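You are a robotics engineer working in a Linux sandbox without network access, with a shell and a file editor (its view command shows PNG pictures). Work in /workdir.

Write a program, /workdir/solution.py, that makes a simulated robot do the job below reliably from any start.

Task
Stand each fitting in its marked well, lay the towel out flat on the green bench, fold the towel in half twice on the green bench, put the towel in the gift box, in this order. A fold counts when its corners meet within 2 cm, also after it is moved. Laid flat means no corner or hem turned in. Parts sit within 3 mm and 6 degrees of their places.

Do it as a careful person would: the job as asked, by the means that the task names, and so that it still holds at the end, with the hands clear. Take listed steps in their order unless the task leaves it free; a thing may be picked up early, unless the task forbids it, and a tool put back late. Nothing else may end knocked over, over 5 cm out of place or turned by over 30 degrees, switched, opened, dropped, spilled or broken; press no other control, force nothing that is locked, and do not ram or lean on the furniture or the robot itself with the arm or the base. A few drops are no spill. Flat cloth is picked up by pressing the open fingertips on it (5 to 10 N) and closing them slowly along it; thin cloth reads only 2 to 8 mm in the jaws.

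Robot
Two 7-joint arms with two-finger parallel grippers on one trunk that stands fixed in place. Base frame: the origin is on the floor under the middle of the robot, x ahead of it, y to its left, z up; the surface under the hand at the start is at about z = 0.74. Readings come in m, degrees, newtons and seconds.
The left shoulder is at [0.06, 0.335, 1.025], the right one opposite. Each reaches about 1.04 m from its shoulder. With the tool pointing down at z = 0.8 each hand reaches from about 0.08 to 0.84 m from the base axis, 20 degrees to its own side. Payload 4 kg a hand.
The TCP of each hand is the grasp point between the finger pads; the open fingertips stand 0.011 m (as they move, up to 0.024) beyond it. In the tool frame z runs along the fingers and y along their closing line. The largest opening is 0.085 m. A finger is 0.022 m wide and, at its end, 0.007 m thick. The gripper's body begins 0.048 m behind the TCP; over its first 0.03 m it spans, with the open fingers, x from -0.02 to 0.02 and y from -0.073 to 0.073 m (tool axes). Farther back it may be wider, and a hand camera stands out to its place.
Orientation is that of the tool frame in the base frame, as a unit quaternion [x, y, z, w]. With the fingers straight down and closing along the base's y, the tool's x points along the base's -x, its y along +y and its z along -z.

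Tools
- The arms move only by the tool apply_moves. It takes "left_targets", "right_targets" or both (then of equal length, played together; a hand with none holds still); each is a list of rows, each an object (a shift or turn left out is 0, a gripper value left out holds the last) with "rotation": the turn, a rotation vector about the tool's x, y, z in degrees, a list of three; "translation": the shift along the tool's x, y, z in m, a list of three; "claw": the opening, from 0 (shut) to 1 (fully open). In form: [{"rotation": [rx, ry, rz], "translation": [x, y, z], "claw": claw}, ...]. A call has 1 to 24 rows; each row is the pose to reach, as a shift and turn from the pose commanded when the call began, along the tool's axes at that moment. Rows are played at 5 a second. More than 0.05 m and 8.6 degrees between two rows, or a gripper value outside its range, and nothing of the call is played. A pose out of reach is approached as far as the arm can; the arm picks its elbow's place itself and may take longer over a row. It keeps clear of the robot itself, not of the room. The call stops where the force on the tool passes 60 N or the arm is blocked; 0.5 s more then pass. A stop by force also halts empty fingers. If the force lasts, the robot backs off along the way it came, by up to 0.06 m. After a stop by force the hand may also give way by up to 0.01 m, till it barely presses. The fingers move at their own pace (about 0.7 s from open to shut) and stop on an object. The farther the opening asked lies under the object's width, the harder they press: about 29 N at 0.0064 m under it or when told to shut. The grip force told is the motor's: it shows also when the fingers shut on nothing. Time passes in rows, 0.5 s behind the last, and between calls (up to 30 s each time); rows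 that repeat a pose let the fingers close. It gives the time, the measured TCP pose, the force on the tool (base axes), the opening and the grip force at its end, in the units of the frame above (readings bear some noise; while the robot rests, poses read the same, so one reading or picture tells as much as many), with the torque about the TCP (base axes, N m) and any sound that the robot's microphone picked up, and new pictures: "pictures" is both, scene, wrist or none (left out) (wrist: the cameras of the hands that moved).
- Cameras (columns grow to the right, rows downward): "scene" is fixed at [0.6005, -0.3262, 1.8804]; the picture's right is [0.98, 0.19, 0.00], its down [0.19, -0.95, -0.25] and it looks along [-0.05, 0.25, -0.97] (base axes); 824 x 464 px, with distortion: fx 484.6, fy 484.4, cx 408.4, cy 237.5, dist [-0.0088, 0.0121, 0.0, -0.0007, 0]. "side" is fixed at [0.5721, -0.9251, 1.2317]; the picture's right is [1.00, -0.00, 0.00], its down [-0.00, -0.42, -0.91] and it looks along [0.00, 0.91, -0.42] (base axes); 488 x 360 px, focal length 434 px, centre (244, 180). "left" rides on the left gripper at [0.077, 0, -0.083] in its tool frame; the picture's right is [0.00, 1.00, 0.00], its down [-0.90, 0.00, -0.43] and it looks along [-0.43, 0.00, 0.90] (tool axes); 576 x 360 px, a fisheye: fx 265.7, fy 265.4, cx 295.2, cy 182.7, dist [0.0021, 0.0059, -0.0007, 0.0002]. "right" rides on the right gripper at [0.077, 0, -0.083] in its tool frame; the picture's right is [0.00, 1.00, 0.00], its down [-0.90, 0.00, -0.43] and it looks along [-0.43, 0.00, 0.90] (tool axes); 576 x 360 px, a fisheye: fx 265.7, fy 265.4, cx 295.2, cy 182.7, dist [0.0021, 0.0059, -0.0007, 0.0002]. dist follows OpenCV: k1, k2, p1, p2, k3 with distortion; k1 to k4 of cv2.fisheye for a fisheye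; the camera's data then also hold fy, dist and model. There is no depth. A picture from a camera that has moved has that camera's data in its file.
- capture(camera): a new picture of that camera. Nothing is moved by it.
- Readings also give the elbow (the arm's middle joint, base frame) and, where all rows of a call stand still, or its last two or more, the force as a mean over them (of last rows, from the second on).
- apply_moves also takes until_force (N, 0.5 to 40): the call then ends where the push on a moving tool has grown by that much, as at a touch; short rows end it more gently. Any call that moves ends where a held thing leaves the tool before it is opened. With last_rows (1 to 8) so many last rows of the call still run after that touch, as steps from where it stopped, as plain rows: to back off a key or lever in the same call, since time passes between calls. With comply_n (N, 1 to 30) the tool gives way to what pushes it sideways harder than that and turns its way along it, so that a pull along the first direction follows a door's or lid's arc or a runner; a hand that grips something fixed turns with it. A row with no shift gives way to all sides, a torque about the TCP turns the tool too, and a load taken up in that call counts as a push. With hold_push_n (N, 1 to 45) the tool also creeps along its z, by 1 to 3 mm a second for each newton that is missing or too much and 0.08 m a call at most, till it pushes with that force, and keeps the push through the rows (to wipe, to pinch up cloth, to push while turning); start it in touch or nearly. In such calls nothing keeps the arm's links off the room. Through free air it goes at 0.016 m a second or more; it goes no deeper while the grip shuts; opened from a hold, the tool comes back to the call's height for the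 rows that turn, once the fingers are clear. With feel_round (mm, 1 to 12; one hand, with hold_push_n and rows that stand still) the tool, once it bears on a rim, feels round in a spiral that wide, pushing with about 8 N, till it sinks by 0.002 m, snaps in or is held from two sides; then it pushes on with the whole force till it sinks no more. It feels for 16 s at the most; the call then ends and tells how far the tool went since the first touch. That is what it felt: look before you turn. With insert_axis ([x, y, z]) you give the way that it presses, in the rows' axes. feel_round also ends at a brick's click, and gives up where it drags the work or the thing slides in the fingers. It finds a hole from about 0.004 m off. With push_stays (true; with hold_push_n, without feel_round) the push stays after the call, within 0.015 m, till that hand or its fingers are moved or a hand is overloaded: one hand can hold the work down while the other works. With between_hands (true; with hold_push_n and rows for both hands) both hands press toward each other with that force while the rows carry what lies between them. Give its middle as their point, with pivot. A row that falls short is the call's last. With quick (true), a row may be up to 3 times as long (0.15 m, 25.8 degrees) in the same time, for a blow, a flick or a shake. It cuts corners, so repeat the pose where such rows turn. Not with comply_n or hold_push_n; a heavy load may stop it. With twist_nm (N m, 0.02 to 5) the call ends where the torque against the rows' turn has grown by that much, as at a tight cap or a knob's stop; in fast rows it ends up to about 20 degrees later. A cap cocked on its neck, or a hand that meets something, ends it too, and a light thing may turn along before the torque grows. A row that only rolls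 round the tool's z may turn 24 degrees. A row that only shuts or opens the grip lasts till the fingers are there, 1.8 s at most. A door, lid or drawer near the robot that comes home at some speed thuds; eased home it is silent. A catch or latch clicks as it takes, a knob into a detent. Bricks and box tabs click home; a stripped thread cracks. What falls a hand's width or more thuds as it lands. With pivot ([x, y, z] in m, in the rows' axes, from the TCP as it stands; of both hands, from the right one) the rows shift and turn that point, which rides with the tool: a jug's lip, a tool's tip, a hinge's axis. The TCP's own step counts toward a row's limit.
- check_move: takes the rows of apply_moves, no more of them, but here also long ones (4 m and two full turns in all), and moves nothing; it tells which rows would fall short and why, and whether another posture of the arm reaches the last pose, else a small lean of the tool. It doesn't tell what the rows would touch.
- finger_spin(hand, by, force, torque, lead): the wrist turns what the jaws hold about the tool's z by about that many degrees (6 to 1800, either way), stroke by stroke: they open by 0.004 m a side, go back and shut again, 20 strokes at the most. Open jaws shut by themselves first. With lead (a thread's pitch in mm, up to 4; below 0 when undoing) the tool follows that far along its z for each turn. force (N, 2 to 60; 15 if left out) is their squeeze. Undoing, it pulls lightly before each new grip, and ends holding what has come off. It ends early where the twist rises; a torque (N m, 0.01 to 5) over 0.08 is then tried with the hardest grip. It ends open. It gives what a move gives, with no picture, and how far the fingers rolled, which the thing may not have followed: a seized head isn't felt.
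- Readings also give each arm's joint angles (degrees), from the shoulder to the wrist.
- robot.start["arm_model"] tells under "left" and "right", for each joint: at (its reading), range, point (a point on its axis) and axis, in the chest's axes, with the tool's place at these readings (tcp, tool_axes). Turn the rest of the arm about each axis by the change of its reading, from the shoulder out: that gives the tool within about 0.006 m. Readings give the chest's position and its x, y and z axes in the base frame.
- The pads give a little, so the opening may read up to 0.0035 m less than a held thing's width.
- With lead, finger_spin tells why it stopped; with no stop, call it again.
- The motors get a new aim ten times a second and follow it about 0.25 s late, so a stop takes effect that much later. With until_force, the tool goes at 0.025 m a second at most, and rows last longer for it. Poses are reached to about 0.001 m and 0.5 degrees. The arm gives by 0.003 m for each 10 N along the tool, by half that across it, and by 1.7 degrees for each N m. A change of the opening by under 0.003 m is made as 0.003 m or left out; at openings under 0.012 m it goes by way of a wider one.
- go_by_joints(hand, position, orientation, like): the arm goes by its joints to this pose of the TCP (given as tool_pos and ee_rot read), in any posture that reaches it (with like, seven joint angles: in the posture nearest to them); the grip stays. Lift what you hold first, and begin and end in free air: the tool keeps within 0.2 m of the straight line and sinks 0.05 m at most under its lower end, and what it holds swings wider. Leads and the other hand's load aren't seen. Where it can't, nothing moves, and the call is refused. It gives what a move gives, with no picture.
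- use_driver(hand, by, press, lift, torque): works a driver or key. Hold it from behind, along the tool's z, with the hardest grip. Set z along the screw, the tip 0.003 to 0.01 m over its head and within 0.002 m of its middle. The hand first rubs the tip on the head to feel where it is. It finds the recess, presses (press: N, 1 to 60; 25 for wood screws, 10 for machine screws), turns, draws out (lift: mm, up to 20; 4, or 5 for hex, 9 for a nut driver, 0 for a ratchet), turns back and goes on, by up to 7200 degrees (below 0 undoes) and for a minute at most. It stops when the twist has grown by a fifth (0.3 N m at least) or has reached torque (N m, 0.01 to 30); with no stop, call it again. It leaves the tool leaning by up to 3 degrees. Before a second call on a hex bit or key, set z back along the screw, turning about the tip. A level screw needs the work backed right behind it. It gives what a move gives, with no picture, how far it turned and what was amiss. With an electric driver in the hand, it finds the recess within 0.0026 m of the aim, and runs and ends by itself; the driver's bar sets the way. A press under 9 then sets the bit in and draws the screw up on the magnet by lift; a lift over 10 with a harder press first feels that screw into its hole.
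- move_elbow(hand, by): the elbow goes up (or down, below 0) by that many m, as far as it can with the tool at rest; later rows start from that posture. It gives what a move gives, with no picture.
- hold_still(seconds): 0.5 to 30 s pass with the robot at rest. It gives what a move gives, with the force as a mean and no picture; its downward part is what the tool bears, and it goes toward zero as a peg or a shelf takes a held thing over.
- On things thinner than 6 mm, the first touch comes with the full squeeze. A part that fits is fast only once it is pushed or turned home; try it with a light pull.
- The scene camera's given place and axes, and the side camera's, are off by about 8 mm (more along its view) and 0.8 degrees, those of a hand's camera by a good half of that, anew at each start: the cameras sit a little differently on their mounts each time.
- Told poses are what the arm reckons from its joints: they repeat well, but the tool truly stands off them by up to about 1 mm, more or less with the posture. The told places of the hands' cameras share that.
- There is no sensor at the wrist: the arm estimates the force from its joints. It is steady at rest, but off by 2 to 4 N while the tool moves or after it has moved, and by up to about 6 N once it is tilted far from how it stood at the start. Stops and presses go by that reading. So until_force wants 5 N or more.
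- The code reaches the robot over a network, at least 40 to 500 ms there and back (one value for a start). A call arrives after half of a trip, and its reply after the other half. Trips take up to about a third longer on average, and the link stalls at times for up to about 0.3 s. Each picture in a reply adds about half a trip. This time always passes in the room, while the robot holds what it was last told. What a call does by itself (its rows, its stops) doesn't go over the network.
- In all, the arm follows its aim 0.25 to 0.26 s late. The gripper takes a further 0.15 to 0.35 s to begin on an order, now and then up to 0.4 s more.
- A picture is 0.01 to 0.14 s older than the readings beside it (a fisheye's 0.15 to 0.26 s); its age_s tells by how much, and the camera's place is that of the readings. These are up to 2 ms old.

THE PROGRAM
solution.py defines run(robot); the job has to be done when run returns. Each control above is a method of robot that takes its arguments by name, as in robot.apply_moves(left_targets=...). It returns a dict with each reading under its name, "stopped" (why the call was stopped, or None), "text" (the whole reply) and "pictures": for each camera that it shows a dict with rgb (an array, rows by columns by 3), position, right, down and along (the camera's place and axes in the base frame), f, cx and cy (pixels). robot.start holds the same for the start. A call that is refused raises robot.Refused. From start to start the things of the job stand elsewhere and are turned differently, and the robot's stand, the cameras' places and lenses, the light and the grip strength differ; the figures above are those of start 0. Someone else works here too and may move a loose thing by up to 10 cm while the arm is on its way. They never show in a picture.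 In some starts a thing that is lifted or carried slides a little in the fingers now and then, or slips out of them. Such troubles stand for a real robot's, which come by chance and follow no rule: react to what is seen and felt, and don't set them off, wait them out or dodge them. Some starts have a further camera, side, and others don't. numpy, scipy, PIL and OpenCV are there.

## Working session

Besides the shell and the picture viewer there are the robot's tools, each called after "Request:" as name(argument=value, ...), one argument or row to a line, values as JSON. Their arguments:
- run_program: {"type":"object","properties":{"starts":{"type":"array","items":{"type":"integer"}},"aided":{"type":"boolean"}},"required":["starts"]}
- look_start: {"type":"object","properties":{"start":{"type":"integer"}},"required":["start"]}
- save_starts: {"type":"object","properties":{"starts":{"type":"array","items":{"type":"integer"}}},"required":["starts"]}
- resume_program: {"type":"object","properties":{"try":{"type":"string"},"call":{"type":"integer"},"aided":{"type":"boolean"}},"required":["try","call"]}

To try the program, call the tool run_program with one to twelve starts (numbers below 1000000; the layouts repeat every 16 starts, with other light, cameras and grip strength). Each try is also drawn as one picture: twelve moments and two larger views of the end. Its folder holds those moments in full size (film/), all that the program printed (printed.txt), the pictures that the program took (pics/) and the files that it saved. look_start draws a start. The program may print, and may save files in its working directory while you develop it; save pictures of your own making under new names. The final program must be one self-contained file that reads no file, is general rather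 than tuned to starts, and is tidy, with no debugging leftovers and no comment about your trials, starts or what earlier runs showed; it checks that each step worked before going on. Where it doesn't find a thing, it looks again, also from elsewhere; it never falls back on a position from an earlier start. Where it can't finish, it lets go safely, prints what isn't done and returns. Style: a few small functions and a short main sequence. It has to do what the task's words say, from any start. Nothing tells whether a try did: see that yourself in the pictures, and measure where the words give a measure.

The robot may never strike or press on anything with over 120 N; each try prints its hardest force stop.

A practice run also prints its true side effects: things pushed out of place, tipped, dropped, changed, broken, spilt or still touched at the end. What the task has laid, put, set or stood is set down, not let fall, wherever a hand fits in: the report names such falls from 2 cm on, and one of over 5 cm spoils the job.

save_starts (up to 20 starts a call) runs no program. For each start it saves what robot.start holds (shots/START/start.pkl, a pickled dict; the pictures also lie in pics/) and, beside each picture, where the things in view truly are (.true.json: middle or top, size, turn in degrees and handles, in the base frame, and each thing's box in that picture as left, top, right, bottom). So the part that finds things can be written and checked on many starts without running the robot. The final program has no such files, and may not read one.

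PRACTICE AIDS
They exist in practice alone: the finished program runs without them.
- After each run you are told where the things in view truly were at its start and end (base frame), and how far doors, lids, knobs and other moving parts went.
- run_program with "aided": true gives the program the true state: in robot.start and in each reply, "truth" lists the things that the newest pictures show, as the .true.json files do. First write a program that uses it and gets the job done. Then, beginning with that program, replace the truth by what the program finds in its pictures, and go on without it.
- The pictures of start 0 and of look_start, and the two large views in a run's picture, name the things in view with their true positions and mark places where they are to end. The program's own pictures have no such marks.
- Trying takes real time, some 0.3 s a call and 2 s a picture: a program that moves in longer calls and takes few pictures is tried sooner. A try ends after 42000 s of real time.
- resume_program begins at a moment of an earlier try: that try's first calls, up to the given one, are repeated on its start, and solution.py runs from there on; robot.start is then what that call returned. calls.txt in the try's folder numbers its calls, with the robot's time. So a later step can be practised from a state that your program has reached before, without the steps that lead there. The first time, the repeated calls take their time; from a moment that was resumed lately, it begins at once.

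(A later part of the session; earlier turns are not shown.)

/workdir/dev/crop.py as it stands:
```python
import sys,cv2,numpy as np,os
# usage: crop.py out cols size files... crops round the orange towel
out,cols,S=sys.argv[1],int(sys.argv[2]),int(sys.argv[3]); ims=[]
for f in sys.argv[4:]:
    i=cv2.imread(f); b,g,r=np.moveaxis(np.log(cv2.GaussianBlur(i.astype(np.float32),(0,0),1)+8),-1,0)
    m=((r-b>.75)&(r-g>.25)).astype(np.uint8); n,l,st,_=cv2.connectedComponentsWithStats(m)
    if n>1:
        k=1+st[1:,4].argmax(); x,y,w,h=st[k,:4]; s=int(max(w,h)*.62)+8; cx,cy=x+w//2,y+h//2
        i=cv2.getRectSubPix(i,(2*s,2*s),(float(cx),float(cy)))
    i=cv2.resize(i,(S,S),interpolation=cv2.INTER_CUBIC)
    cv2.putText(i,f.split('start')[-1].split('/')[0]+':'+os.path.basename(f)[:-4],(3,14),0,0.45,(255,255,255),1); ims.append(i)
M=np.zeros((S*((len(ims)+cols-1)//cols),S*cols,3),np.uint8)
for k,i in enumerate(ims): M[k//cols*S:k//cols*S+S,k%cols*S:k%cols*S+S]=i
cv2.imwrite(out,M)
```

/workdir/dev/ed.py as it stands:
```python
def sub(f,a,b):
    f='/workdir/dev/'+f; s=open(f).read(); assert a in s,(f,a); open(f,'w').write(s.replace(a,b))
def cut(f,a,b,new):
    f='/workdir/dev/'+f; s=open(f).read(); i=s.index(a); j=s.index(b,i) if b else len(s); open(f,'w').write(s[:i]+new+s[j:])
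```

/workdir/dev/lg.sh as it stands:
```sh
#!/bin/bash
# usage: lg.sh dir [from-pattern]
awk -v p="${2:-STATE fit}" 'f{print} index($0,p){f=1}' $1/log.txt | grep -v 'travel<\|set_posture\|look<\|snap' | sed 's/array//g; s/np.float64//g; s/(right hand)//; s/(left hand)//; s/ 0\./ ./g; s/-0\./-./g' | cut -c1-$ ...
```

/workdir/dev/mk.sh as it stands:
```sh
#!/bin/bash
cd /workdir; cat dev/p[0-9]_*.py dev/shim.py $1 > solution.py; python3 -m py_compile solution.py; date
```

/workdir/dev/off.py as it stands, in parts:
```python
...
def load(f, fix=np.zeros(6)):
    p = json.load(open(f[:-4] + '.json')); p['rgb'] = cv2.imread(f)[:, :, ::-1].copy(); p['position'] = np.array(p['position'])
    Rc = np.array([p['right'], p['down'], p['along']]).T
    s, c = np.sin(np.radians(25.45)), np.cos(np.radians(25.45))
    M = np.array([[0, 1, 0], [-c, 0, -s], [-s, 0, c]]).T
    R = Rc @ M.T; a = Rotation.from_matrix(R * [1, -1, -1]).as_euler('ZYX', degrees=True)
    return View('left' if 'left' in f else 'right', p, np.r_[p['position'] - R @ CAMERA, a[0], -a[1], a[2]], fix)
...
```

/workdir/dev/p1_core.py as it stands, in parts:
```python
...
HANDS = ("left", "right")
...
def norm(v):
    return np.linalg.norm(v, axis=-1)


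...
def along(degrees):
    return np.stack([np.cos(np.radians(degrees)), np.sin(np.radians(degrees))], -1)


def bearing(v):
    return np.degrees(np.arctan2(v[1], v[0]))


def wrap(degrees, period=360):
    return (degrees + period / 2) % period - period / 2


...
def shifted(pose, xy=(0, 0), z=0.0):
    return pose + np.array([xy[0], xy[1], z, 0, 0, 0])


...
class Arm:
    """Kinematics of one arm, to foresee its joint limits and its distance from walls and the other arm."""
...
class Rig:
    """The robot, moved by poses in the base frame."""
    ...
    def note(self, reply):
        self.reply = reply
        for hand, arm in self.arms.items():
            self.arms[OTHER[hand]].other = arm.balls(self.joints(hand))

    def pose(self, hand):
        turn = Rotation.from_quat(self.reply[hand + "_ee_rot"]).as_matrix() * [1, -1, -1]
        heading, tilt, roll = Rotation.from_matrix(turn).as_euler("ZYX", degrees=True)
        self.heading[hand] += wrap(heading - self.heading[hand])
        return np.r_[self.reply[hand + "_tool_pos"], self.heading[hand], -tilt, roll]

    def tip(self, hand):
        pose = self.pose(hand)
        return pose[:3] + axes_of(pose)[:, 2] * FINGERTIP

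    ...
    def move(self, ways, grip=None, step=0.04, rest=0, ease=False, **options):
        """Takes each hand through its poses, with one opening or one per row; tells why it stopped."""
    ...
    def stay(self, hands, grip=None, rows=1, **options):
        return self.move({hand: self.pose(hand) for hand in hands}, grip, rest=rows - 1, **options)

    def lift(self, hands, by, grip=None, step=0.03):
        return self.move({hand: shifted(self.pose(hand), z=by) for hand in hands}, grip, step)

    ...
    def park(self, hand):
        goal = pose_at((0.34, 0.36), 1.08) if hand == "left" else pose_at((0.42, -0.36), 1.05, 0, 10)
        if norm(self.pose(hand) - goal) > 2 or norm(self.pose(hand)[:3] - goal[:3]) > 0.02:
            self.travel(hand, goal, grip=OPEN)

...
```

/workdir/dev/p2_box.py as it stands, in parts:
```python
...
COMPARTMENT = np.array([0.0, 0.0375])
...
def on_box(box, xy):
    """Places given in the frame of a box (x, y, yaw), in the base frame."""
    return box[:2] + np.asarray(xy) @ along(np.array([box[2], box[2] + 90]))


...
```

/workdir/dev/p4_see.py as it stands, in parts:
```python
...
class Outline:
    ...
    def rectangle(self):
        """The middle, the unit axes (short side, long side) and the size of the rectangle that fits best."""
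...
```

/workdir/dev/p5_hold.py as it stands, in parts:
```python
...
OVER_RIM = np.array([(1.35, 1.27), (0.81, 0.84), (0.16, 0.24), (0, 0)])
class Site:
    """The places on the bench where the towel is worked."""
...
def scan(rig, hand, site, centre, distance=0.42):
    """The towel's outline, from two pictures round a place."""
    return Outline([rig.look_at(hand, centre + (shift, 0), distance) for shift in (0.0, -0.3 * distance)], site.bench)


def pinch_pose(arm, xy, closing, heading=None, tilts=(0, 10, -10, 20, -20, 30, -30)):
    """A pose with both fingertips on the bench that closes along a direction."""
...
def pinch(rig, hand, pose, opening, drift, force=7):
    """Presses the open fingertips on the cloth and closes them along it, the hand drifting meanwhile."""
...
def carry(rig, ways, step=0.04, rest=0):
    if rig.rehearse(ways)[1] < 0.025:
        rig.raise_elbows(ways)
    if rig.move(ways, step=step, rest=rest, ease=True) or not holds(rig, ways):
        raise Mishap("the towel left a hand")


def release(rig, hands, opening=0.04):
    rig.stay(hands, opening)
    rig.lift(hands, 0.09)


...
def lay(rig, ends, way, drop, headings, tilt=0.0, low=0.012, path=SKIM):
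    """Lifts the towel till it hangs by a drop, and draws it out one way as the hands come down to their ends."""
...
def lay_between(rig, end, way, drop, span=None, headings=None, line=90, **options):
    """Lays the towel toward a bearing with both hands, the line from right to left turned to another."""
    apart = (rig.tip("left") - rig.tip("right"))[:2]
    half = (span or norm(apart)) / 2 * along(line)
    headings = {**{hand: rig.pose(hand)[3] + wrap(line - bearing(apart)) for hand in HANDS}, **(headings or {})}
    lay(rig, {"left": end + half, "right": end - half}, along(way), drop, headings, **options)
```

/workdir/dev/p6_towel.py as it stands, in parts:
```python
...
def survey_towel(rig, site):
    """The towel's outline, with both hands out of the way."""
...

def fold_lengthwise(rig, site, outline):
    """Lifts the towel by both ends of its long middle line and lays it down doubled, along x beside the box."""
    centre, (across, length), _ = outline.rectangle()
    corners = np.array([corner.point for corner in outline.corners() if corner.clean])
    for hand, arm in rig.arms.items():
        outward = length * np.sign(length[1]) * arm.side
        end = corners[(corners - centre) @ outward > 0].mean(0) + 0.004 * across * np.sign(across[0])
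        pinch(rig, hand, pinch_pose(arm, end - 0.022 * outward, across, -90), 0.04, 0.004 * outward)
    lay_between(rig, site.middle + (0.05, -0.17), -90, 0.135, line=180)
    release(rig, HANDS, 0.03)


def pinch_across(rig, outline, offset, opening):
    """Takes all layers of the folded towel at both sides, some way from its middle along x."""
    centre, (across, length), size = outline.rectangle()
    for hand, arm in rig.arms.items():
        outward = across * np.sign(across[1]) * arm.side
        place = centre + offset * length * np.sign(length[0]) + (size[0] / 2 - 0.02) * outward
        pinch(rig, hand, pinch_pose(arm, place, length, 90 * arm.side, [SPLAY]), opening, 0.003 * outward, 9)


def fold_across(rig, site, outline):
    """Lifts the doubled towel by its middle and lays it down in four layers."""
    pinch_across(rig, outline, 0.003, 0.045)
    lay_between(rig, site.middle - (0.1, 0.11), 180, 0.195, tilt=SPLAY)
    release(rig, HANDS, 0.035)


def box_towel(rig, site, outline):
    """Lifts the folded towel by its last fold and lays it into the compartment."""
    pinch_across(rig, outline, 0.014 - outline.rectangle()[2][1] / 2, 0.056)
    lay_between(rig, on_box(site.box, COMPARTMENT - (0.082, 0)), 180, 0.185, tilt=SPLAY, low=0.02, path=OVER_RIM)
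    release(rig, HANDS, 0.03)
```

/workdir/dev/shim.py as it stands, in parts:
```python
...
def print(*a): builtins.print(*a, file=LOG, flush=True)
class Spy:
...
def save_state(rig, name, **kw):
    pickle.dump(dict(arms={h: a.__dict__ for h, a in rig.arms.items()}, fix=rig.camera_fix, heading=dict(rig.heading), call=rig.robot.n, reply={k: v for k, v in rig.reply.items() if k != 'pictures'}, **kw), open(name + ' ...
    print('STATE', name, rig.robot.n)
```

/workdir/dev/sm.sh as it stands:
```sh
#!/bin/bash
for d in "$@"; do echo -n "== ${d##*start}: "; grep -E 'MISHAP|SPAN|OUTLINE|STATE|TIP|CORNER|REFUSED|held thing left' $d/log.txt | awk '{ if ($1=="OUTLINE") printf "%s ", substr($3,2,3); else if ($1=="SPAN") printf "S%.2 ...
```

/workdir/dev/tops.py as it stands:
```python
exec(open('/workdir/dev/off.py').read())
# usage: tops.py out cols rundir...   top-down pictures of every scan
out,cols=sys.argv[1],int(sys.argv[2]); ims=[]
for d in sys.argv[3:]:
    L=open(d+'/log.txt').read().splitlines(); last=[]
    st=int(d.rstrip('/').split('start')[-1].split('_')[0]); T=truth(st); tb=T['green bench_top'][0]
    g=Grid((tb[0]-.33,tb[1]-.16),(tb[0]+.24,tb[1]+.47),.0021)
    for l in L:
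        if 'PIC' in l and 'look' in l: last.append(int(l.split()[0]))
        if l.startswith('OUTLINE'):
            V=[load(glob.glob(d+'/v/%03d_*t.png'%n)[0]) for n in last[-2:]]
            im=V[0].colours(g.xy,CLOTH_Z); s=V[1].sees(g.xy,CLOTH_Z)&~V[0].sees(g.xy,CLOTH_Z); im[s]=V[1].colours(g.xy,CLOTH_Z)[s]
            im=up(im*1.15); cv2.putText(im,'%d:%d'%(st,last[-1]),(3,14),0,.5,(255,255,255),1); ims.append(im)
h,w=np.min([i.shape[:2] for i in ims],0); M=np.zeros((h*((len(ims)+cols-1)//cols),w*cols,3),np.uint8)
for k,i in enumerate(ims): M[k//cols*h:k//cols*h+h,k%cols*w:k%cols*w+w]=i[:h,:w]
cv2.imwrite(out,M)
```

View /tmp/a.png

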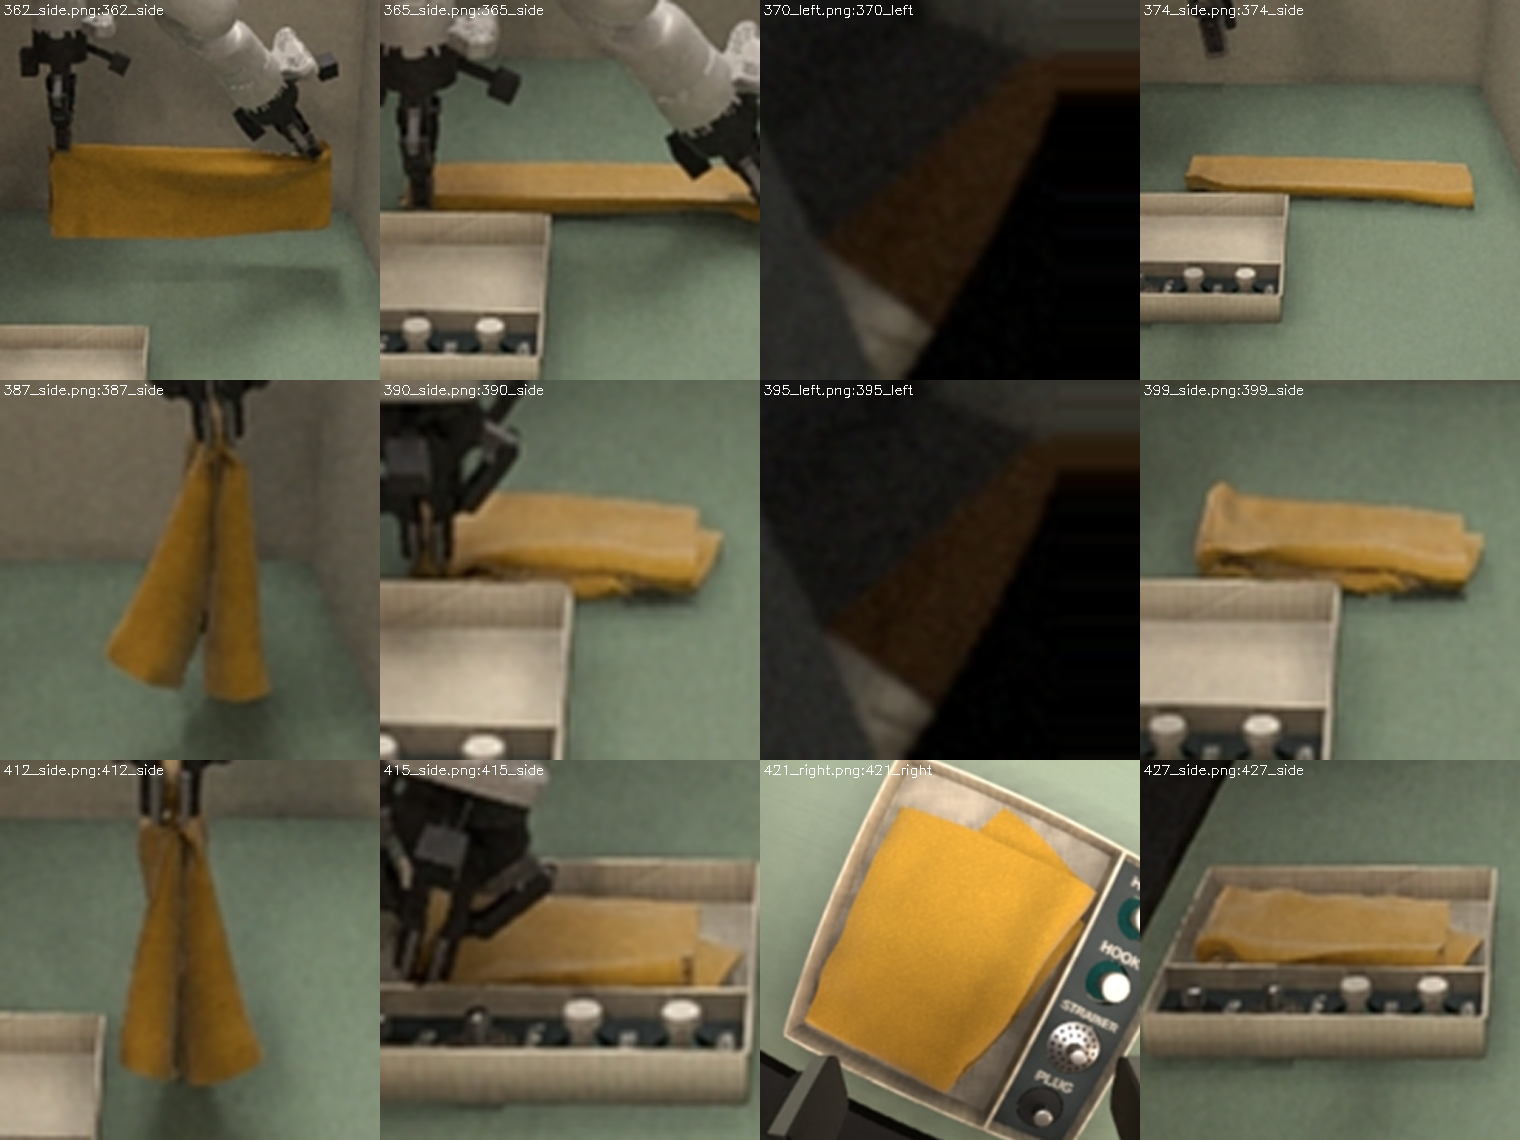

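```bash
cd /workdir; cat >> dev/shim.py <<'E'
def resume(robot):
    import glob
    spy = Spy(robot); best = None
    r = robot.hold_still(seconds=0.5)
    for f in glob.glob('/workdir/runs/*/*.pkl'):
        if f.endswith('log.pkl'): continue
        s = pickle.load(open(f, 'rb'))
        if 'arms' not in s or 'box' not in s: continue
        d = abs(s['reply']['clock'] - r['clock']) / 100 + sum(np.abs(np.array(s['reply'][h + '_joint angles']) - r[h + '_joint angles']).sum() for h in HANDS)
        if best is None or d < best[0]: best = d, f, s
    d, f, s = best; print('RESUME', f, d, r['clock'], s['reply']['clock'])
    rig = Rig.__new__(Rig); rig.robot = spy; rig.arms = {}
    for h in HANDS: rig.arms[h] = Arm.__new__(Arm); rig.arms[h].__dict__.update(s['arms'][h])
    rig.heading, rig.camera_fix = s['heading'], s['fix']; spy.n = s['call'] + 1; rig.note(r)
    return spy, rig, s['bench'], s['box'], os.path.basename(f)[:-4]
def snap(rig):
    for cam in ('scene', 'side'):
        try: rig.robot.capture(camera=cam)
        except rig.robot.Refused: pass
def show(rig, o):
    if o.area < .005: print('OUTLINE none'); return
    c, ax, size = o.rectangle()
    print('OUTLINE area %.3f' % (o.area / .108), 'c', c, 'ang %.0f' % wrap(bearing(ax[0]), 180), 'size', size, [(c.point.round(3).tolist(), round(c.angle), int(c.clean)) for c in o.corners()])
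E
python3 - <<'E'
import sys; sys.path.insert(0,'/workdir/dev')
from ed import *
cut('p6_towel.py','def fold_lengthwise',None,'''def fold_lengthwise(rig, site, outline):
    """Lifts the towel by both ends of its long middle line and lays it down doubled."""
    centre, (across, length), _ = outline.rectangle()
    corners = np.array([corner.point for corner in outline.corners() if corner.clean])
    for hand, arm in rig.arms.items():
        outward = length * np.sign(length[1]) * arm.side
        end = corners[(corners - centre) @ outward > 0].mean(0)
        pinch(rig, hand, pinch_pose(arm, end - 0.022 * outward, across, -90), 0.04, 0.004 * outward)
    span = norm(rig.tip("left") - rig.tip("right")) + 0.003
    lay_between(rig, site.middle - (0.06, 0), 180, 0.135, span)
    release(rig, HANDS, 0.03)


def pinch_end(rig, hand, outline, side, opening, force):
    """Takes all layers of the folded towel at its left or right end; gives the way out of that end."""
    centre, (_, length), size = outline.rectangle()
    outward = length * np.sign(length[1]) * side
    place = centre + (size[1] / 2 - opening / 2 - 0.004) * outward
    pinch(rig, hand, pinch_pose(rig.arms[hand], place, outward, 0), opening, -0.45 * opening * outward, force)
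    return outward


def fold_across(rig, site, outline):
    """Carries the left end of the doubled towel over to the right end."""
    outward = pinch_end(rig, "left", outline, 1, 0.05, 9)
    start = rig.pose("left")
    way = 2 * ((outline.rectangle()[0] - start[:2]) @ outward) * outward
    snap(rig)
    carry(rig, {"left": [shifted(start, share * way, up) for share, up in ((0.05, 0.03), (0.5, 0.125))]}, 0.02)
    snap(rig)
    carry(rig, {"left": [shifted(start, share * way, up) for share, up in ((0.85, 0.06), (1, 0.008))]}, 0.02)
    snap(rig)
    rig.stay(["left"], 0.04)
    snap(rig)
    end = rig.pose("left")
    rig.move({"left": [shifted(end, -0.06 * outward, 0.01), shifted(end, -0.07 * outward, 0.08)]}, step=0.012)


def box_towel(rig, site, outline):
    """Lifts the folded towel by its open end and lays it into the compartment."""
    rig.park("left")
    pinch_end(rig, "right", outline, -1, 0.07, 12)
    snap(rig)
    lay(rig, {"right": on_box(site.box, COMPARTMENT - (0.035, 0))}, along(180), 0.15, {"right": -90}, low=0.022, path=OVER_RIM)
    end = rig.pose("right")
    rig.move({"right": [shifted(end, (-0.025 * share, 0)) for share in (0.3, 0.6, 1, 1)]}, [0.035, 0.05, 0.065])
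    snap(rig)
    rig.lift(["right"], 0.09)
''')
E
cat > dev/e7.py <<'E'
def run(robot):
    spy, rig, bench, box, stage = resume(robot)
    site = Site(bench, box)
    try:
        o = survey_towel(rig, site)
        if stage == 'flat':
            fold_lengthwise(rig, site, o)
            o = survey_towel(rig, site); snap(rig)
            save_state(rig, 'fold1', bench=bench, box=box); stage = 'fold1'
        if stage == 'fold1':
            fold_across(rig, site, o)
            o = survey_towel(rig, site); snap(rig)
            save_state(rig, 'fold2', bench=bench, box=box)
        box_towel(rig, site, o); rig.park('left')
        show(rig, scan(rig, 'right', site, box[:2], .33)); rig.park('right'); snap(rig)
    except (Failed, Mishap) as e:
        builtins.print('FAILED', e); print('FAILED', e); snap(rig)
E
dev/mk.sh dev/e7.py
```

```text
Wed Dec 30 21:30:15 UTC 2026
```

Request:
resume_program(
  try="008_start1",
  call=236,
  aided=true,
)

```text
start 1: the program ran to its end; ended at 572 s after 79 calls; force stops 0; side effects: none; picture: runs/009_start1/film.png
truly, at the start (base frame, m): bath plug middle [0.747, -0.232, 0.757], turned 98.0 degrees; drain strainer middle [0.648, -0.079, 0.758], turned -112.0 degrees; suction hook middle [0.728, -0.123, 0.759], turned 32.0 degrees; suction hook middle [0.71, -0.322, 0.759], turned -139.0 degrees; towel middle [0.406, 0.135, 0.771], its own corners [[0.311, 0.205, 0.753], [0.41, 0.173, 0.743], [0.518, 0.165, 0.743], [0.346, 0.204, 0.762]], 19% lying open; green bench top [0.535, 0.02, 0.74], turned -90.0 degrees; gift box top [0.395, -0.158, 0.744], turned -90.0 degrees; gift box middle [0.395, -0.195, 0.757], turned -90.0 degrees
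truly, at the end (base frame, m): bath plug middle [0.303, -0.289, 0.761], turned 10.0 degrees; drain strainer middle [0.363, -0.287, 0.762], turned 174.0 degrees; suction hook middle [0.481, -0.289, 0.763], turned 21.0 degrees; suction hook middle [0.422, -0.288, 0.763], turned -163.0 degrees; towel middle [0.392, -0.155, 0.758], its own corners [[0.303, -0.218, 0.762], [0.29, -0.22, 0.748], [0.308, -0.226, 0.75], [0.311, -0.214, 0.747]], 25% lying open; green bench top [0.535, 0.02, 0.74], turned -90.0 degrees; gift box top [0.395, -0.158, 0.744], turned -90.0 degrees; gift box middle [0.395, -0.195, 0.757], turned -90.0 degrees
```

```bash
cd /workdir; dev/lg.sh runs/009_start1 RESUME 190; cd runs/009_start1/v; python3 /workdir/dev/crop.py /tmp/a.png 4 380 *_side.png
```

```text
      T [[.373 .379 .743] [.642 .376 .743] [.644 -.015 .743] [.373 -.015 .743]] 1.0 .75
OUTLINE area .980 c [0.5017 .1818] ang 0 size [0.2721 .3854] [([0.375, -.012], 95, 1), ([0.643, -.011], 85, 1), ([0.64, .371], 96, 1), ([0.374, .38], 91, 1)]
243 456s(4) pinch<fold_lengthwise L .5069 .3532 .7988 h-90 t0 r0 w40.4 F0,0,0  
244 458s(11) pinch<fold_lengthwise L .5079 .3533 .7661 h-90 t-0 r0 w40.4 F-2,-1,3 !9 : the force on the tool changed by as much as w 
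245 463s(40) pinch<fold_lengthwise L .5088 .3560 .7669 h-90 t0 r0 w4.0 F0,-3,8  
      T [[.395 .384 .743] [.626 .382 .743] [.644 -.015 .743] [.369 -.009 .743]] .96 .759
246 464s(11) lift<pinch L .5071 .3571 .7705 h-90 t0 r0 w4.0 F0,-1,-1  
      T [[.393 .384 .743] [.626 .382 .743] [.644 -.015 .743] [.369 -.009 .743]] .96 .763
248 469s(17) pinch<fold_lengthwise R .5081 .0089 .7981 h-90 t-0 r0 w40.4 F-0,-1,-1  
249 471s(30) pinch<fold_lengthwise R .5095 .0101 .7667 h-90 t-0 r0 w40.4 F-1,-1,2 !9 : the force on the tool changed by as much as  
250 476s(66) pinch<fold_lengthwise R .5097 .0091 .7675 h-90 t-0 r0 w4.0 F-2,3,8  
      T [[.391 .382 .743] [.626 .382 .743] [.627 -.016 .743] [.388 -.01 .743]] .91 .763
251 477s(13) lift<pinch R .5094 .0058 .7710 h-90 t0 r0 w4.0 F0,-0,-2  
      T [[.391 .382 .743] [.626 .381 .743] [.628 -.017 .743] [.388 -.01 .743]] .91 .763
252 481s(51) carry<lay L .6055 .3531 .9479 h-90 t-0 r0 w4.0 F0,-2,-1 R .6059 -.0005 .9473 h-90 t0 r-0 w4.0 F-0,2,0  
      T [[.608 .374 .805] [.615 .373 .804] [.619 -.023 .801] [.615 -.013 .803]] .13 .94
      T [[.609 .374 .805] [.615 .373 .804] [.618 -.023 .801] [.614 -.013 .803]] .13 .94
      T [[.605 .374 .805] [.617 .373 .804] [.613 -.023 .801] [.61 -.013 .803]] .13 .94
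255 486s(49) carry<lay L .4105 .3553 .7754 h-91 t0 r0 w4.0 F2,-1,1 R .4098 .0022 .7770 h-90 t-0 r-0 w4.0 F2,-0,2  
      T [[.525 .376 .744] [.534 .373 .749] [.531 -.022 .748] [.521 -.02 .743]] .49 .768
258 488s(15) release<fold_lengthwise L .4104 .3553 .7754 h-91 t-0 r0 w30.0 F1,1,-0 R .4099 .0022 .7759 h-90 t-0 r-0 w30.0 F-1,0,0  
      T [[.531 .373 .744] [.539 .369 .749] [.537 -.017 .748] [.527 -.016 .743]] .5 .762
259 489s(6) lift<release L .4108 .3556 .8655 h-91 t-0 r0 w30.0 F1,0,-1 R .4095 .0023 .8659 h-90 t-0 r-0 w30.0 F1,0,-2  
      T [[.531 .373 .744] [.539 .369 .749] [.537 -.018 .748] [.527 -.016 .743]] .5 .774
OUTLINE area .511 c [0.4701 .1773] ang -1 size [0.1381 .3946] [([0.398, -.024], 85, 1), ([0.537, -.017], 91, 1), ([0.538, .372], 93, 1), ([0.413, .381], 98, 1)]
STATE fold1 266
268 503s(3) pinch<pinch_end L .4720 .3453 .7987 h-1 t0 r-0 w50.4 F-1,-1,-1  
269 505s(9) pinch<pinch_end L .4724 .3452 .7671 h-1 t0 r-0 w50.4 F-1,-0,3 !9 : the force on the tool changed by as much as w 
      T [[.531 .373 .745] [.539 .369 .749] [.537 -.018 .748] [.527 -.016 .743]] .5 .774
270 508s(28) pinch<pinch_end L .4735 .3253 .7694 h-0 t0 r0 w8.0 F-0,4,11  
      T [[.517 .361 .748] [.528 .359 .752] [.537 -.014 .748] [.527 -.013 .743]] .47 .765
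271 509s(11) lift<pinch L .4721 .3231 .7734 h-0 t-0 r0 w8.0 F1,0,2  
      T [[.513 .36 .748] [.525 .358 .753] [.537 -.014 .748] [.527 -.013 .743]] .47 .769
274 513s(53) carry<fold_across L .4705 .1772 .8984 h-0 t-0 r0 w8.0 F1,0,-1  
      T [[.525 .199 .857] [.529 .203 .871] [.537 -.014 .748] [.527 -.013 .743]] .3 .894
277 518s(45) carry<fold_across L .4707 .0316 .7856 h-0 t0 r0 w8.0 F0,2,8  
      T [[.519 .064 .767] [.525 .062 .772] [.539 -.023 .748] [.529 -.022 .743]] .25 .786
280 520s(25) fold_across L .4716 .0299 .7884 h-0 t0 r0 w40.0 F0,0,-0  
      T [[.528 .053 .774] [.536 .045 .784] [.541 -.025 .748] [.53 -.024 .743]] .25 .795
283 524s(15) fold_across L .4694 -.0381 .8625 h-0 t0 r0 w40.0 F0,-0,-1  
      T [[.531 -.029 .761] [.535 -.043 .754] [.541 -.03 .748] [.53 -.029 .743]] .27 .772
OUTLINE area .273 c [0.4703 .0591] ang 0 size [0.1395 .2078] [([0.394, -.046], 82, 1), ([0.538, -.045], 93, 1), ([0.54, .164], 90, 1), ([0.401, .159], 94, 1)]
STATE fold2 289
292 539s(4) pinch<pinch_end R .4705 -.0051 .7980 h-0 t-0 r0 w70.4 F-1,-2,-1  
293 541s(12) pinch<pinch_end R .4707 -.0048 .7692 h-0 t-0 r0 w70.4 F0,-0,2 !9 : the force on the tool changed by as much as  
      T [[.531 -.028 .761] [.535 -.043 .754] [.541 -.03 .748] [.53 -.029 .743]] .27 .771
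294 545s(31) pinch<pinch_end R .4733 .0253 .7764 h-0 t1 r0 w14.4 F1,-4,14  
      T [[.528 .012 .796] [.522 -.016 .762] [.529 -.005 .764] [.515 -.006 .754]] .22 .798
295 546s(9) lift<pinch R .4720 .0258 .7789 h-0 t0 r0 w14.4 F1,-2,5  
      T [[.527 .012 .8] [.521 -.016 .763] [.527 -.004 .766] [.513 -.006 .757]] .22 .801
      T [[.527 .012 .8] [.521 -.016 .763] [.528 -.004 .766] [.513 -.006 .756]] .22 .801
      T [[.527 .012 .8] [.521 -.016 .763] [.527 -.004 .765] [.513 -.006 .756]] .22 .801
298 552s(85) carry<lay R .5631 -.1551 .9607 h-90 t0 r-0 w13.6 F1,0,-0  
      T [[.544 -.2 .963] [.53 -.209 .931] [.545 -.219 .933] [.538 -.205 .926]] .08 .98
      T [[.544 -.2 .963] [.53 -.209 .932] [.545 -.219 .933] [.537 -.205 .926]] .08 .98
301 556s(36) carry<lay R .3632 -.1560 .7868 h-90 t-0 r1 w13.6 F4,-0,5  
      T [[.339 -.2 .795] [.329 -.209 .758] [.342 -.219 .764] [.338 -.203 .747]] .21 .806
      T [[.339 -.2 .796] [.329 -.209 .758] [.342 -.219 .764] [.338 -.203 .747]] .21 .806
304 558s(15) box_towel R .3363 -.1567 .7850 h-90 t-0 r0 w64.8 F0,-0,-1  
      T [[.303 -.217 .768] [.29 -.218 .748] [.308 -.226 .75] [.311 -.214 .747]] .25 .791
307 560s(6) lift<box_towel R .3372 -.1564 .8754 h-90 t-0 r0 w64.8 F-1,-1,0  
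      T [[.303 -.218 .762] [.29 -.22 .748] [.308 -.226 .75] [.311 -.214 .747]] .25 .78
OUTLINE area .268 c [ .3935 -.152 ] ang -87 size [0.1433 .1988] []
```

View /tmp/a.png

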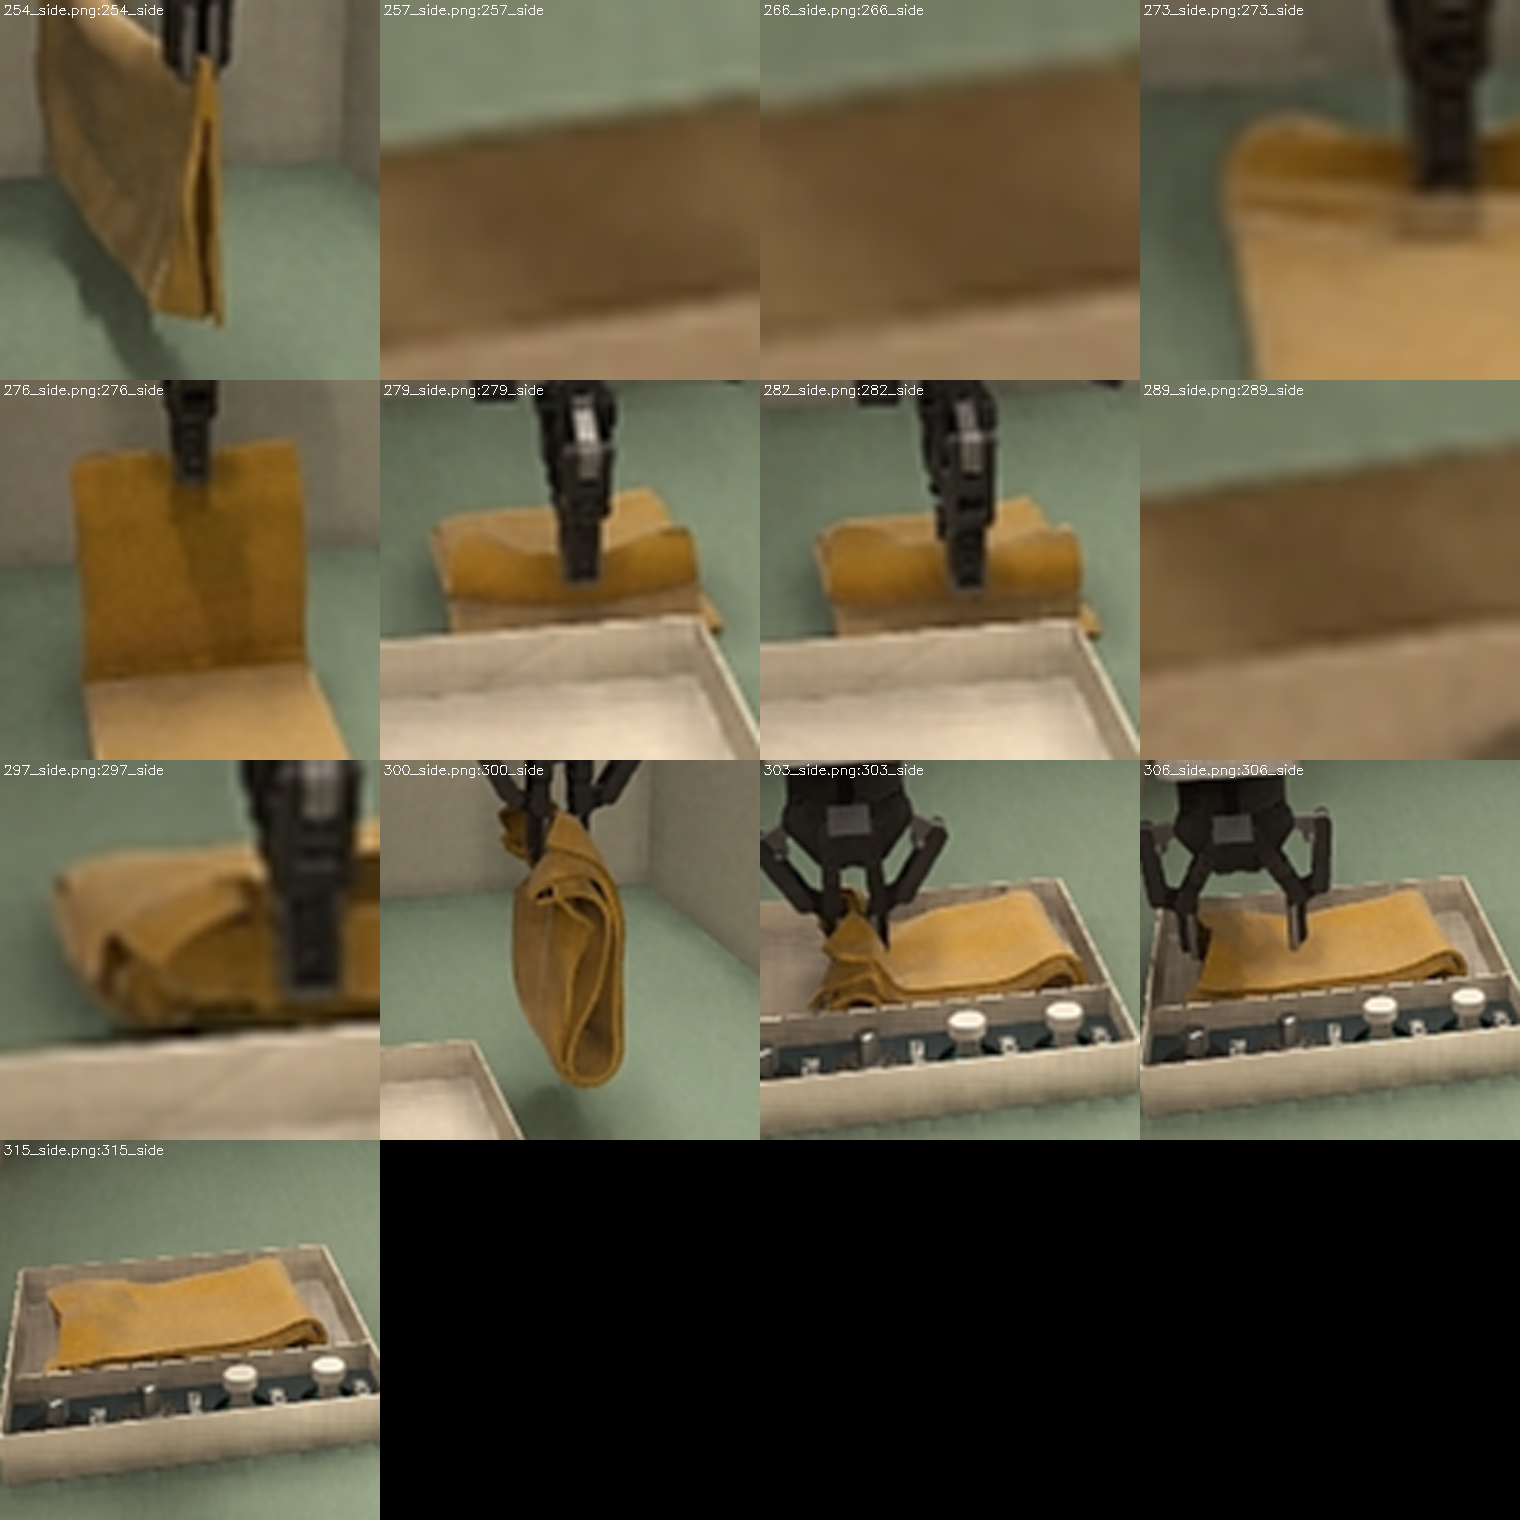

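```bash
cd /workdir; python3 - <<'E'
import sys; sys.path.insert(0,'/workdir/dev')
from ed import *
sub('p6_towel.py',"@ outward > 0].mean(0)\n","@ outward > 0].mean(0) + 0.004 * across * np.sign(across[0])\n")
sub('p6_towel.py',"way = 2 * ((outline.rectangle()[0] - start[:2]) @ outward) * outward","way = (2 * (outline.rectangle()[0] - start[:2]) @ outward + 0.008) * outward")
sub('p6_towel.py',"((0.85, 0.06), (1, 0.008))","((0.85, 0.065), (1, 0.018))")
sub('p6_towel.py',"shifted(end, -0.06 * outward, 0.01)","shifted(end, -0.06 * outward, 0.003)")
E
dev/mk.sh dev/e7.py; dev/sm.sh runs/007_start* runs/008_start*; python3 dev/tops.py /tmp/a.png 7 runs/008_start{2,3,4,13}
```

```text
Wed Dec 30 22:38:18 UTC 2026
== 0: {slip 64 stand_fitting<stand_fittings} 
== 1: <fit 84> .18 T [the hanging corner wasn't caught] .18 T S0.22 .36 .37 T S0.32 .35 .39 T [a move would leave an arm no room] .23 T {slip 250 pinch<pinch_tip} S0.38 .51 C .72 C C 
== 10: <fit 90> .22 T S0.15 [a move would leave an arm no room] .21 T [the hanging corner wasn't caught] .22 T S0.16 [a move would leave an arm no room] .26 T S0.36 .53 .53 T [the hanging corner wasn't caught] .23 
== 12: <fit 84> .18 T [the hanging corner wasn't caught] .23 T [the hanging corner wasn't caught] .24 T S0.37 .45 .46 T S0.43 .44 C .73 C C .95 <flat 319> .50 <fold1 345> .27 <fold2 365> .29 
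== 13: <fit 84> .18 T S0.23 .26 .36 T [the hanging corner wasn't caught] .20 T S0.35 .55 C .86 C C .77 C C .81 
== 2: <fit 88> .18 T [the hanging corner wasn't caught] .17 T [the hanging corner wasn't caught] .19 T S0.40 .46 .50 T S0.44 .57 .57 T S0.42 [a move would leave an arm no room] .36 
== 3: <fit 88> .18 T [the hanging corner wasn't caught] .19 T S0.36 .70 .68 C C .89 C C .76 C C .78 
== 4: <fit 88> .19 T S0.17 .27 .32 T [the hanging corner wasn't caught] .22 T S0.43 .45 .41 T {slip 255 pinch<pinch_tip} S0.40 .61 C .56 
== 5: <fit 110> .22 T S0.44 .42 .42 T {slip 170 pinch<pinch_tip} [the hanging corner wasn't caught] .19 T S0.31 .61 C .35 T [the hanging corner wasn't caught] .22 
== 6: <fit 87> .20 T S0.25 .29 .30 T S0.39 .53 C .74 C C .96 <flat 222> .50 <fold1 248> .27 <fold2 268> .29 
== 7: <fit 90> .19 T [the hanging corner wasn't caught] .24 T [the hanging corner wasn't caught] .20 T [the hanging corner wasn't caught] .20 T [the hanging corner wasn't caught] .23 T [the hanging corner wasn't caught] .19 T [the hanging corner wasn't caught] 
== 9: <fit 90> .18 T S0.21 .40 .43 T S0.37 .52 .54 T S0.44 .45 .45 T S0.38 .71 C .67 
== 0: <fit 84> .19 T S0.25 .25 .28 T S0.29 .49 .49 T S0.41 .63 C .79 C C .98 <flat 288> .51 <fold1 314> .27 <fold2 339> {slip 343 pinch<pinch_across} .28 
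== 1: <fit 84> .18 T S0.19 .31 T S0.38 .69 .71 C C .96 C C .98 <flat 236> .51 <fold1 262> .29 <fold2 287> .30 
== 11: {slip 55 stand_fitting<stand_fittings} 
== 13: <fit 86> .18 T S0.26 .21 .24 T S0.27 .49 .52 T S0.37 .58 C .55 T S0.40 .58 C .85 
== 14: <fit 89> .20 T S0.18 .41 T S0.28 .31 .34 T S0.41 .54 C .83 C C .97 <flat 289> .51 <fold1 315> .29 <fold2 340> .31 
== 15: <fit 89> .19 T S0.23 .32 T S0.34 .44 .45 T S0.40 .45 C .91 C {slip 246 lift<pinch} [the pinch took no cloth] .90 C C .97 C C .98 C C .99 <flat 341> .50 <fold1 367> .27 <fold2 392> .28 
== 2: <fit 89> .18 T S0.20 .30 T S0.42 .54 C .42 T {slip 211 pinch<pinch_tip} S0.42 .54 .55 T S0.43 .54 .56 T S0.43 .54 .56 
== 3: <fit 88> .18 T [the hanging corner wasn't caught] .17 T S0.37 .33 .36 T S0.39 .41 .40 T S0.37 .57 C .44 T {slip 299 pinch<pinch_tip} S0.42 .45 C .46 
== 4: <fit 88> .19 T S0.16 .32 T [the hanging corner wasn't caught] .21 T S0.36 .31 .31 T S0.41 .44 C .76 T S0.41 .54 C .83 
== 5: {slip 31 pick_fitting<stand_fitting} {slip 92 stand_fitting<stand_fittings} 
== 7: <fit 90> .19 T S0.44 .46 C .82 T S0.42 .46 C .91 C C .98 <flat 243> .51 <fold1 269> .27 <fold2 294> .28 
== 8: <fit 84> .21 T S0.44 .39 .38 T S0.37 .49 C .82 T S0.42 .45 C .78 T S0.44 .44 C .93 C C .98 <flat 348> .51 <fold1 374> .29 <fold2 399> .32 
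```

Request:
resume_program(
  try="008_start7",
  call=243,
  aided=true,
)

```text
start 7: the program ran to its end; ended at 604 s after 79 calls; force stops 0; side effects: none; picture: runs/010_start7/film.png
truly, at the start (base frame, m): bath plug middle [0.589, 0.092, 0.757], turned 49.0 degrees; drain strainer middle [0.712, -0.037, 0.758], turned -49.0 degrees; suction hook middle [0.669, 0.057, 0.759], turned 3.0 degrees; suction hook middle [0.709, -0.173, 0.759], turned 51.0 degrees; towel middle [0.505, 0.227, 0.766], its own corners [[0.466, 0.329, 0.752], [0.51, 0.259, 0.745], [0.649, 0.183, 0.75], [0.473, 0.296, 0.779]], 22% lying open; green bench top [0.635, 0.12, 0.74], turned -90.0 degrees; gift box top [0.495, -0.058, 0.744], turned -90.0 degrees; gift box middle [0.495, -0.095, 0.757], turned -90.0 degrees
truly, at the end (base frame, m): bath plug middle [0.402, -0.189, 0.761], turned 4.0 degrees; drain strainer middle [0.461, -0.189, 0.762], turned -53.0 degrees; suction hook middle [0.521, -0.189, 0.763], turned -12.0 degrees; suction hook middle [0.581, -0.188, 0.763], turned 53.0 degrees; towel middle [0.509, -0.054, 0.761], its own corners [[0.523, -0.095, 0.747], [0.408, -0.121, 0.747], [0.392, -0.118, 0.748], [0.411, -0.118, 0.76]], 25% lying open; green bench top [0.635, 0.12, 0.74], turned -90.0 degrees; gift box top [0.495, -0.058, 0.744], turned -90.0 degrees; gift box middle [0.495, -0.095, 0.757], turned -90.0 degrees
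```

```bash
cd /workdir; dev/lg.sh runs/010_start7 RESUME 190 | grep -v 'pinch<'
```

```text
      T [[.35 .08 .744] [.62 .069 .748] [.632 .465 .745] [.357 .467 .743]] .99 .749
OUTLINE area .986 c [0.4955 .2686] ang -1 size [0.2717 .3882] [([0.35, .077], 84, 1), ([0.619, .068], 92, 1), ([0.631, .463], 88, 1), ([0.358, .466], 87, 1)]
      T [[.35 .082 .744] [.623 .076 .748] [.62 .472 .745] [.38 .475 .743]] .97 .755
253 493s(11) lift<pinch L .4989 .4461 .7741 h-91 t0 r0 w5.1 F-2,0,-0  
      T [[.35 .083 .744] [.624 .076 .748] [.619 .473 .745] [.379 .475 .743]] .97 .761
      T [[.35 .083 .744] [.624 .077 .748] [.619 .473 .745] [.379 .476 .743]] .97 .761
      T [[.367 .08 .743] [.605 .074 .748] [.62 .469 .745] [.379 .475 .743]] .93 .761
258 510s(14) lift<pinch R .4888 .0907 .7700 h-91 t-0 r0 w6.1 F-2,2,-0  
      T [[.366 .08 .743] [.605 .073 .748] [.621 .467 .745] [.379 .474 .743]] .91 .76
259 514s(73) carry<lay L .6448 .4548 .9478 h-90 t0 r0 w5.1 F-1,-2,2 R .6397 .0917 .9466 h-89 t-12 r16 w5.4 F3,2,1  
      T [[.639 .082 .803] [.656 .083 .806] [.659 .474 .8] [.643 .474 .799]] .1 .938
      T [[.64 .082 .803] [.657 .083 .806] [.66 .474 .8] [.642 .474 .8]] .1 .938
      T [[.637 .082 .803] [.655 .083 .806] [.658 .474 .8] [.64 .474 .8]] .1 .938
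262 519s(71) carry<lay L .4508 .4552 .7751 h-90 t-0 r0 w5.1 F0,-1,2 R .4512 .0974 .7742 h-90 t0 r0 w5.4 F2,0,2  
      T [[.566 .08 .745] [.573 .082 .754] [.574 .476 .75] [.567 .476 .743]] .49 .764
265 520s(22) release<fold_lengthwise L .4508 .4550 .7753 h-90 t-0 r0 w29.9 F-0,0,1 R .4510 .0971 .7741 h-90 t0 r0 w29.6 F1,0,1  
      T [[.575 .086 .745] [.582 .089 .754] [.579 .473 .75] [.571 .473 .743]] .51 .761
266 522s(15) lift<release L .4507 .4552 .8659 h-90 t-0 r0 w29.9 F-1,0,1 R .4511 .0973 .8645 h-90 t0 r1 w29.6 F2,1,-2  
      T [[.575 .086 .745] [.582 .089 .753] [.579 .473 .75] [.571 .473 .743]] .51 .767
OUTLINE area .511 c [0.5123 .2772] ang 0 size [0.1377 .3945] [([0.451, .071], 90, 1), ([0.583, .085], 93, 1), ([0.579, .472], 92, 1), ([0.445, .478], 90, 1)]
STATE fold1 273
      T [[.575 .086 .745] [.582 .089 .753] [.579 .473 .75] [.572 .473 .743]] .51 .767
      T [[.573 .089 .745] [.579 .091 .754] [.567 .455 .774] [.566 .448 .752]] .46 .78
278 543s(21) lift<pinch L .5120 .4232 .7738 h1 t-0 r-0 w8.2 F-1,1,2  
      T [[.573 .089 .745] [.579 .091 .754] [.568 .452 .774] [.564 .447 .756]] .47 .781
      T [[.573 .089 .745] [.579 .091 .754] [.568 .452 .774] [.563 .448 .756]] .47 .781
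281 547s(38) carry<fold_across L .5117 .2810 .8993 h1 t-0 r0 w7.5 F1,1,-0  
      T [[.573 .089 .745] [.579 .091 .754] [.575 .303 .888] [.567 .299 .876]] .3 .896
      T [[.573 .089 .745] [.579 .091 .754] [.575 .302 .888] [.567 .299 .876]] .3 .896
284 551s(18) carry<fold_across L .5145 .1391 .7922 h0 t0 r-0 w8.2 F-1,2,2  
      T [[.573 .083 .745] [.58 .085 .753] [.579 .156 .782] [.571 .156 .774]] .25 .806
      T [[.573 .083 .745] [.58 .085 .753] [.579 .156 .783] [.571 .156 .774]] .25 .806
      T [[.573 .083 .745] [.58 .085 .753] [.579 .157 .783] [.571 .157 .774]] .25 .806
287 553s(9) fold_across L .5141 .1385 .7921 h0 t0 r-0 w40.1 F-1,1,-0  
      T [[.572 .084 .745] [.579 .086 .754] [.579 .151 .783] [.574 .152 .772]] .25 .807
      T [[.572 .084 .745] [.579 .086 .754] [.58 .151 .783] [.574 .152 .772]] .25 .807
290 556s(21) fold_across L .5140 .0685 .8725 h0 t0 r-0 w40.1 F-0,2,2  
      T [[.573 .084 .745] [.58 .085 .752] [.573 .072 .758] [.565 .09 .762]] .26 .789
OUTLINE area .266 c [0.5156 .1731] ang -4 size [0.1404 .2036] [([0.447, .079], 102, 1), ([0.579, .064], 87, 1), ([0.593, .273], 86, 1), ([0.451, .275], 94, 1)]
STATE fold2 296
      T [[.573 .084 .744] [.58 .086 .751] [.573 .072 .756] [.565 .09 .761]] .26 .79
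      T [[.574 .086 .743] [.563 .101 .761] [.557 .099 .76] [.571 .149 .799]] .24 .803
302 578s(5) lift<pinch R .5153 .1414 .7766 h-4 t0 r0 w11.6 F2,-2,5  
      T [[.574 .086 .743] [.563 .101 .762] [.556 .099 .761] [.57 .143 .802]] .24 .804
      T [[.574 .086 .743] [.563 .101 .762] [.556 .099 .761] [.57 .144 .802]] .24 .804
305 584s(39) carry<lay R .6592 -.0576 .9589 h-90 t-4 r9 w10.9 F-0,-3,-0  
      T [[.646 -.061 .794] [.633 -.111 .934] [.63 -.105 .935] [.667 -.118 .976]] .11 .985
306 586s(6) carry<lay R .6590 -.0574 .9593 h-90 t-4 r9 w10.9 F-0,-3,-0  
      T [[.646 -.06 .794] [.633 -.11 .934] [.63 -.105 .936] [.667 -.118 .977]] .11 .986
      T [[.646 -.06 .794] [.633 -.11 .934] [.63 -.105 .935] [.667 -.118 .977]] .11 .986
309 590s(23) carry<lay R .4587 -.0582 .7855 h-90 t-0 r0 w10.9 F3,0,2  
      T [[.526 -.094 .747] [.429 -.112 .767] [.426 -.106 .768] [.467 -.118 .806]] .2 .811
312 592s(9) box_towel R .4337 -.0583 .7856 h-90 t-0 r-0 w64.9 F2,0,2  
      T [[.523 -.095 .747] [.408 -.121 .747] [.392 -.118 .748] [.411 -.118 .76]] .25 .795
315 593s(2) lift<box_towel R .4337 -.0588 .8767 h-90 t-0 r-0 w64.9 F1,-0,-1  
OUTLINE area .292 c [ .5129 -.0546] ang 88 size [0.1407 .225 ] []
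```

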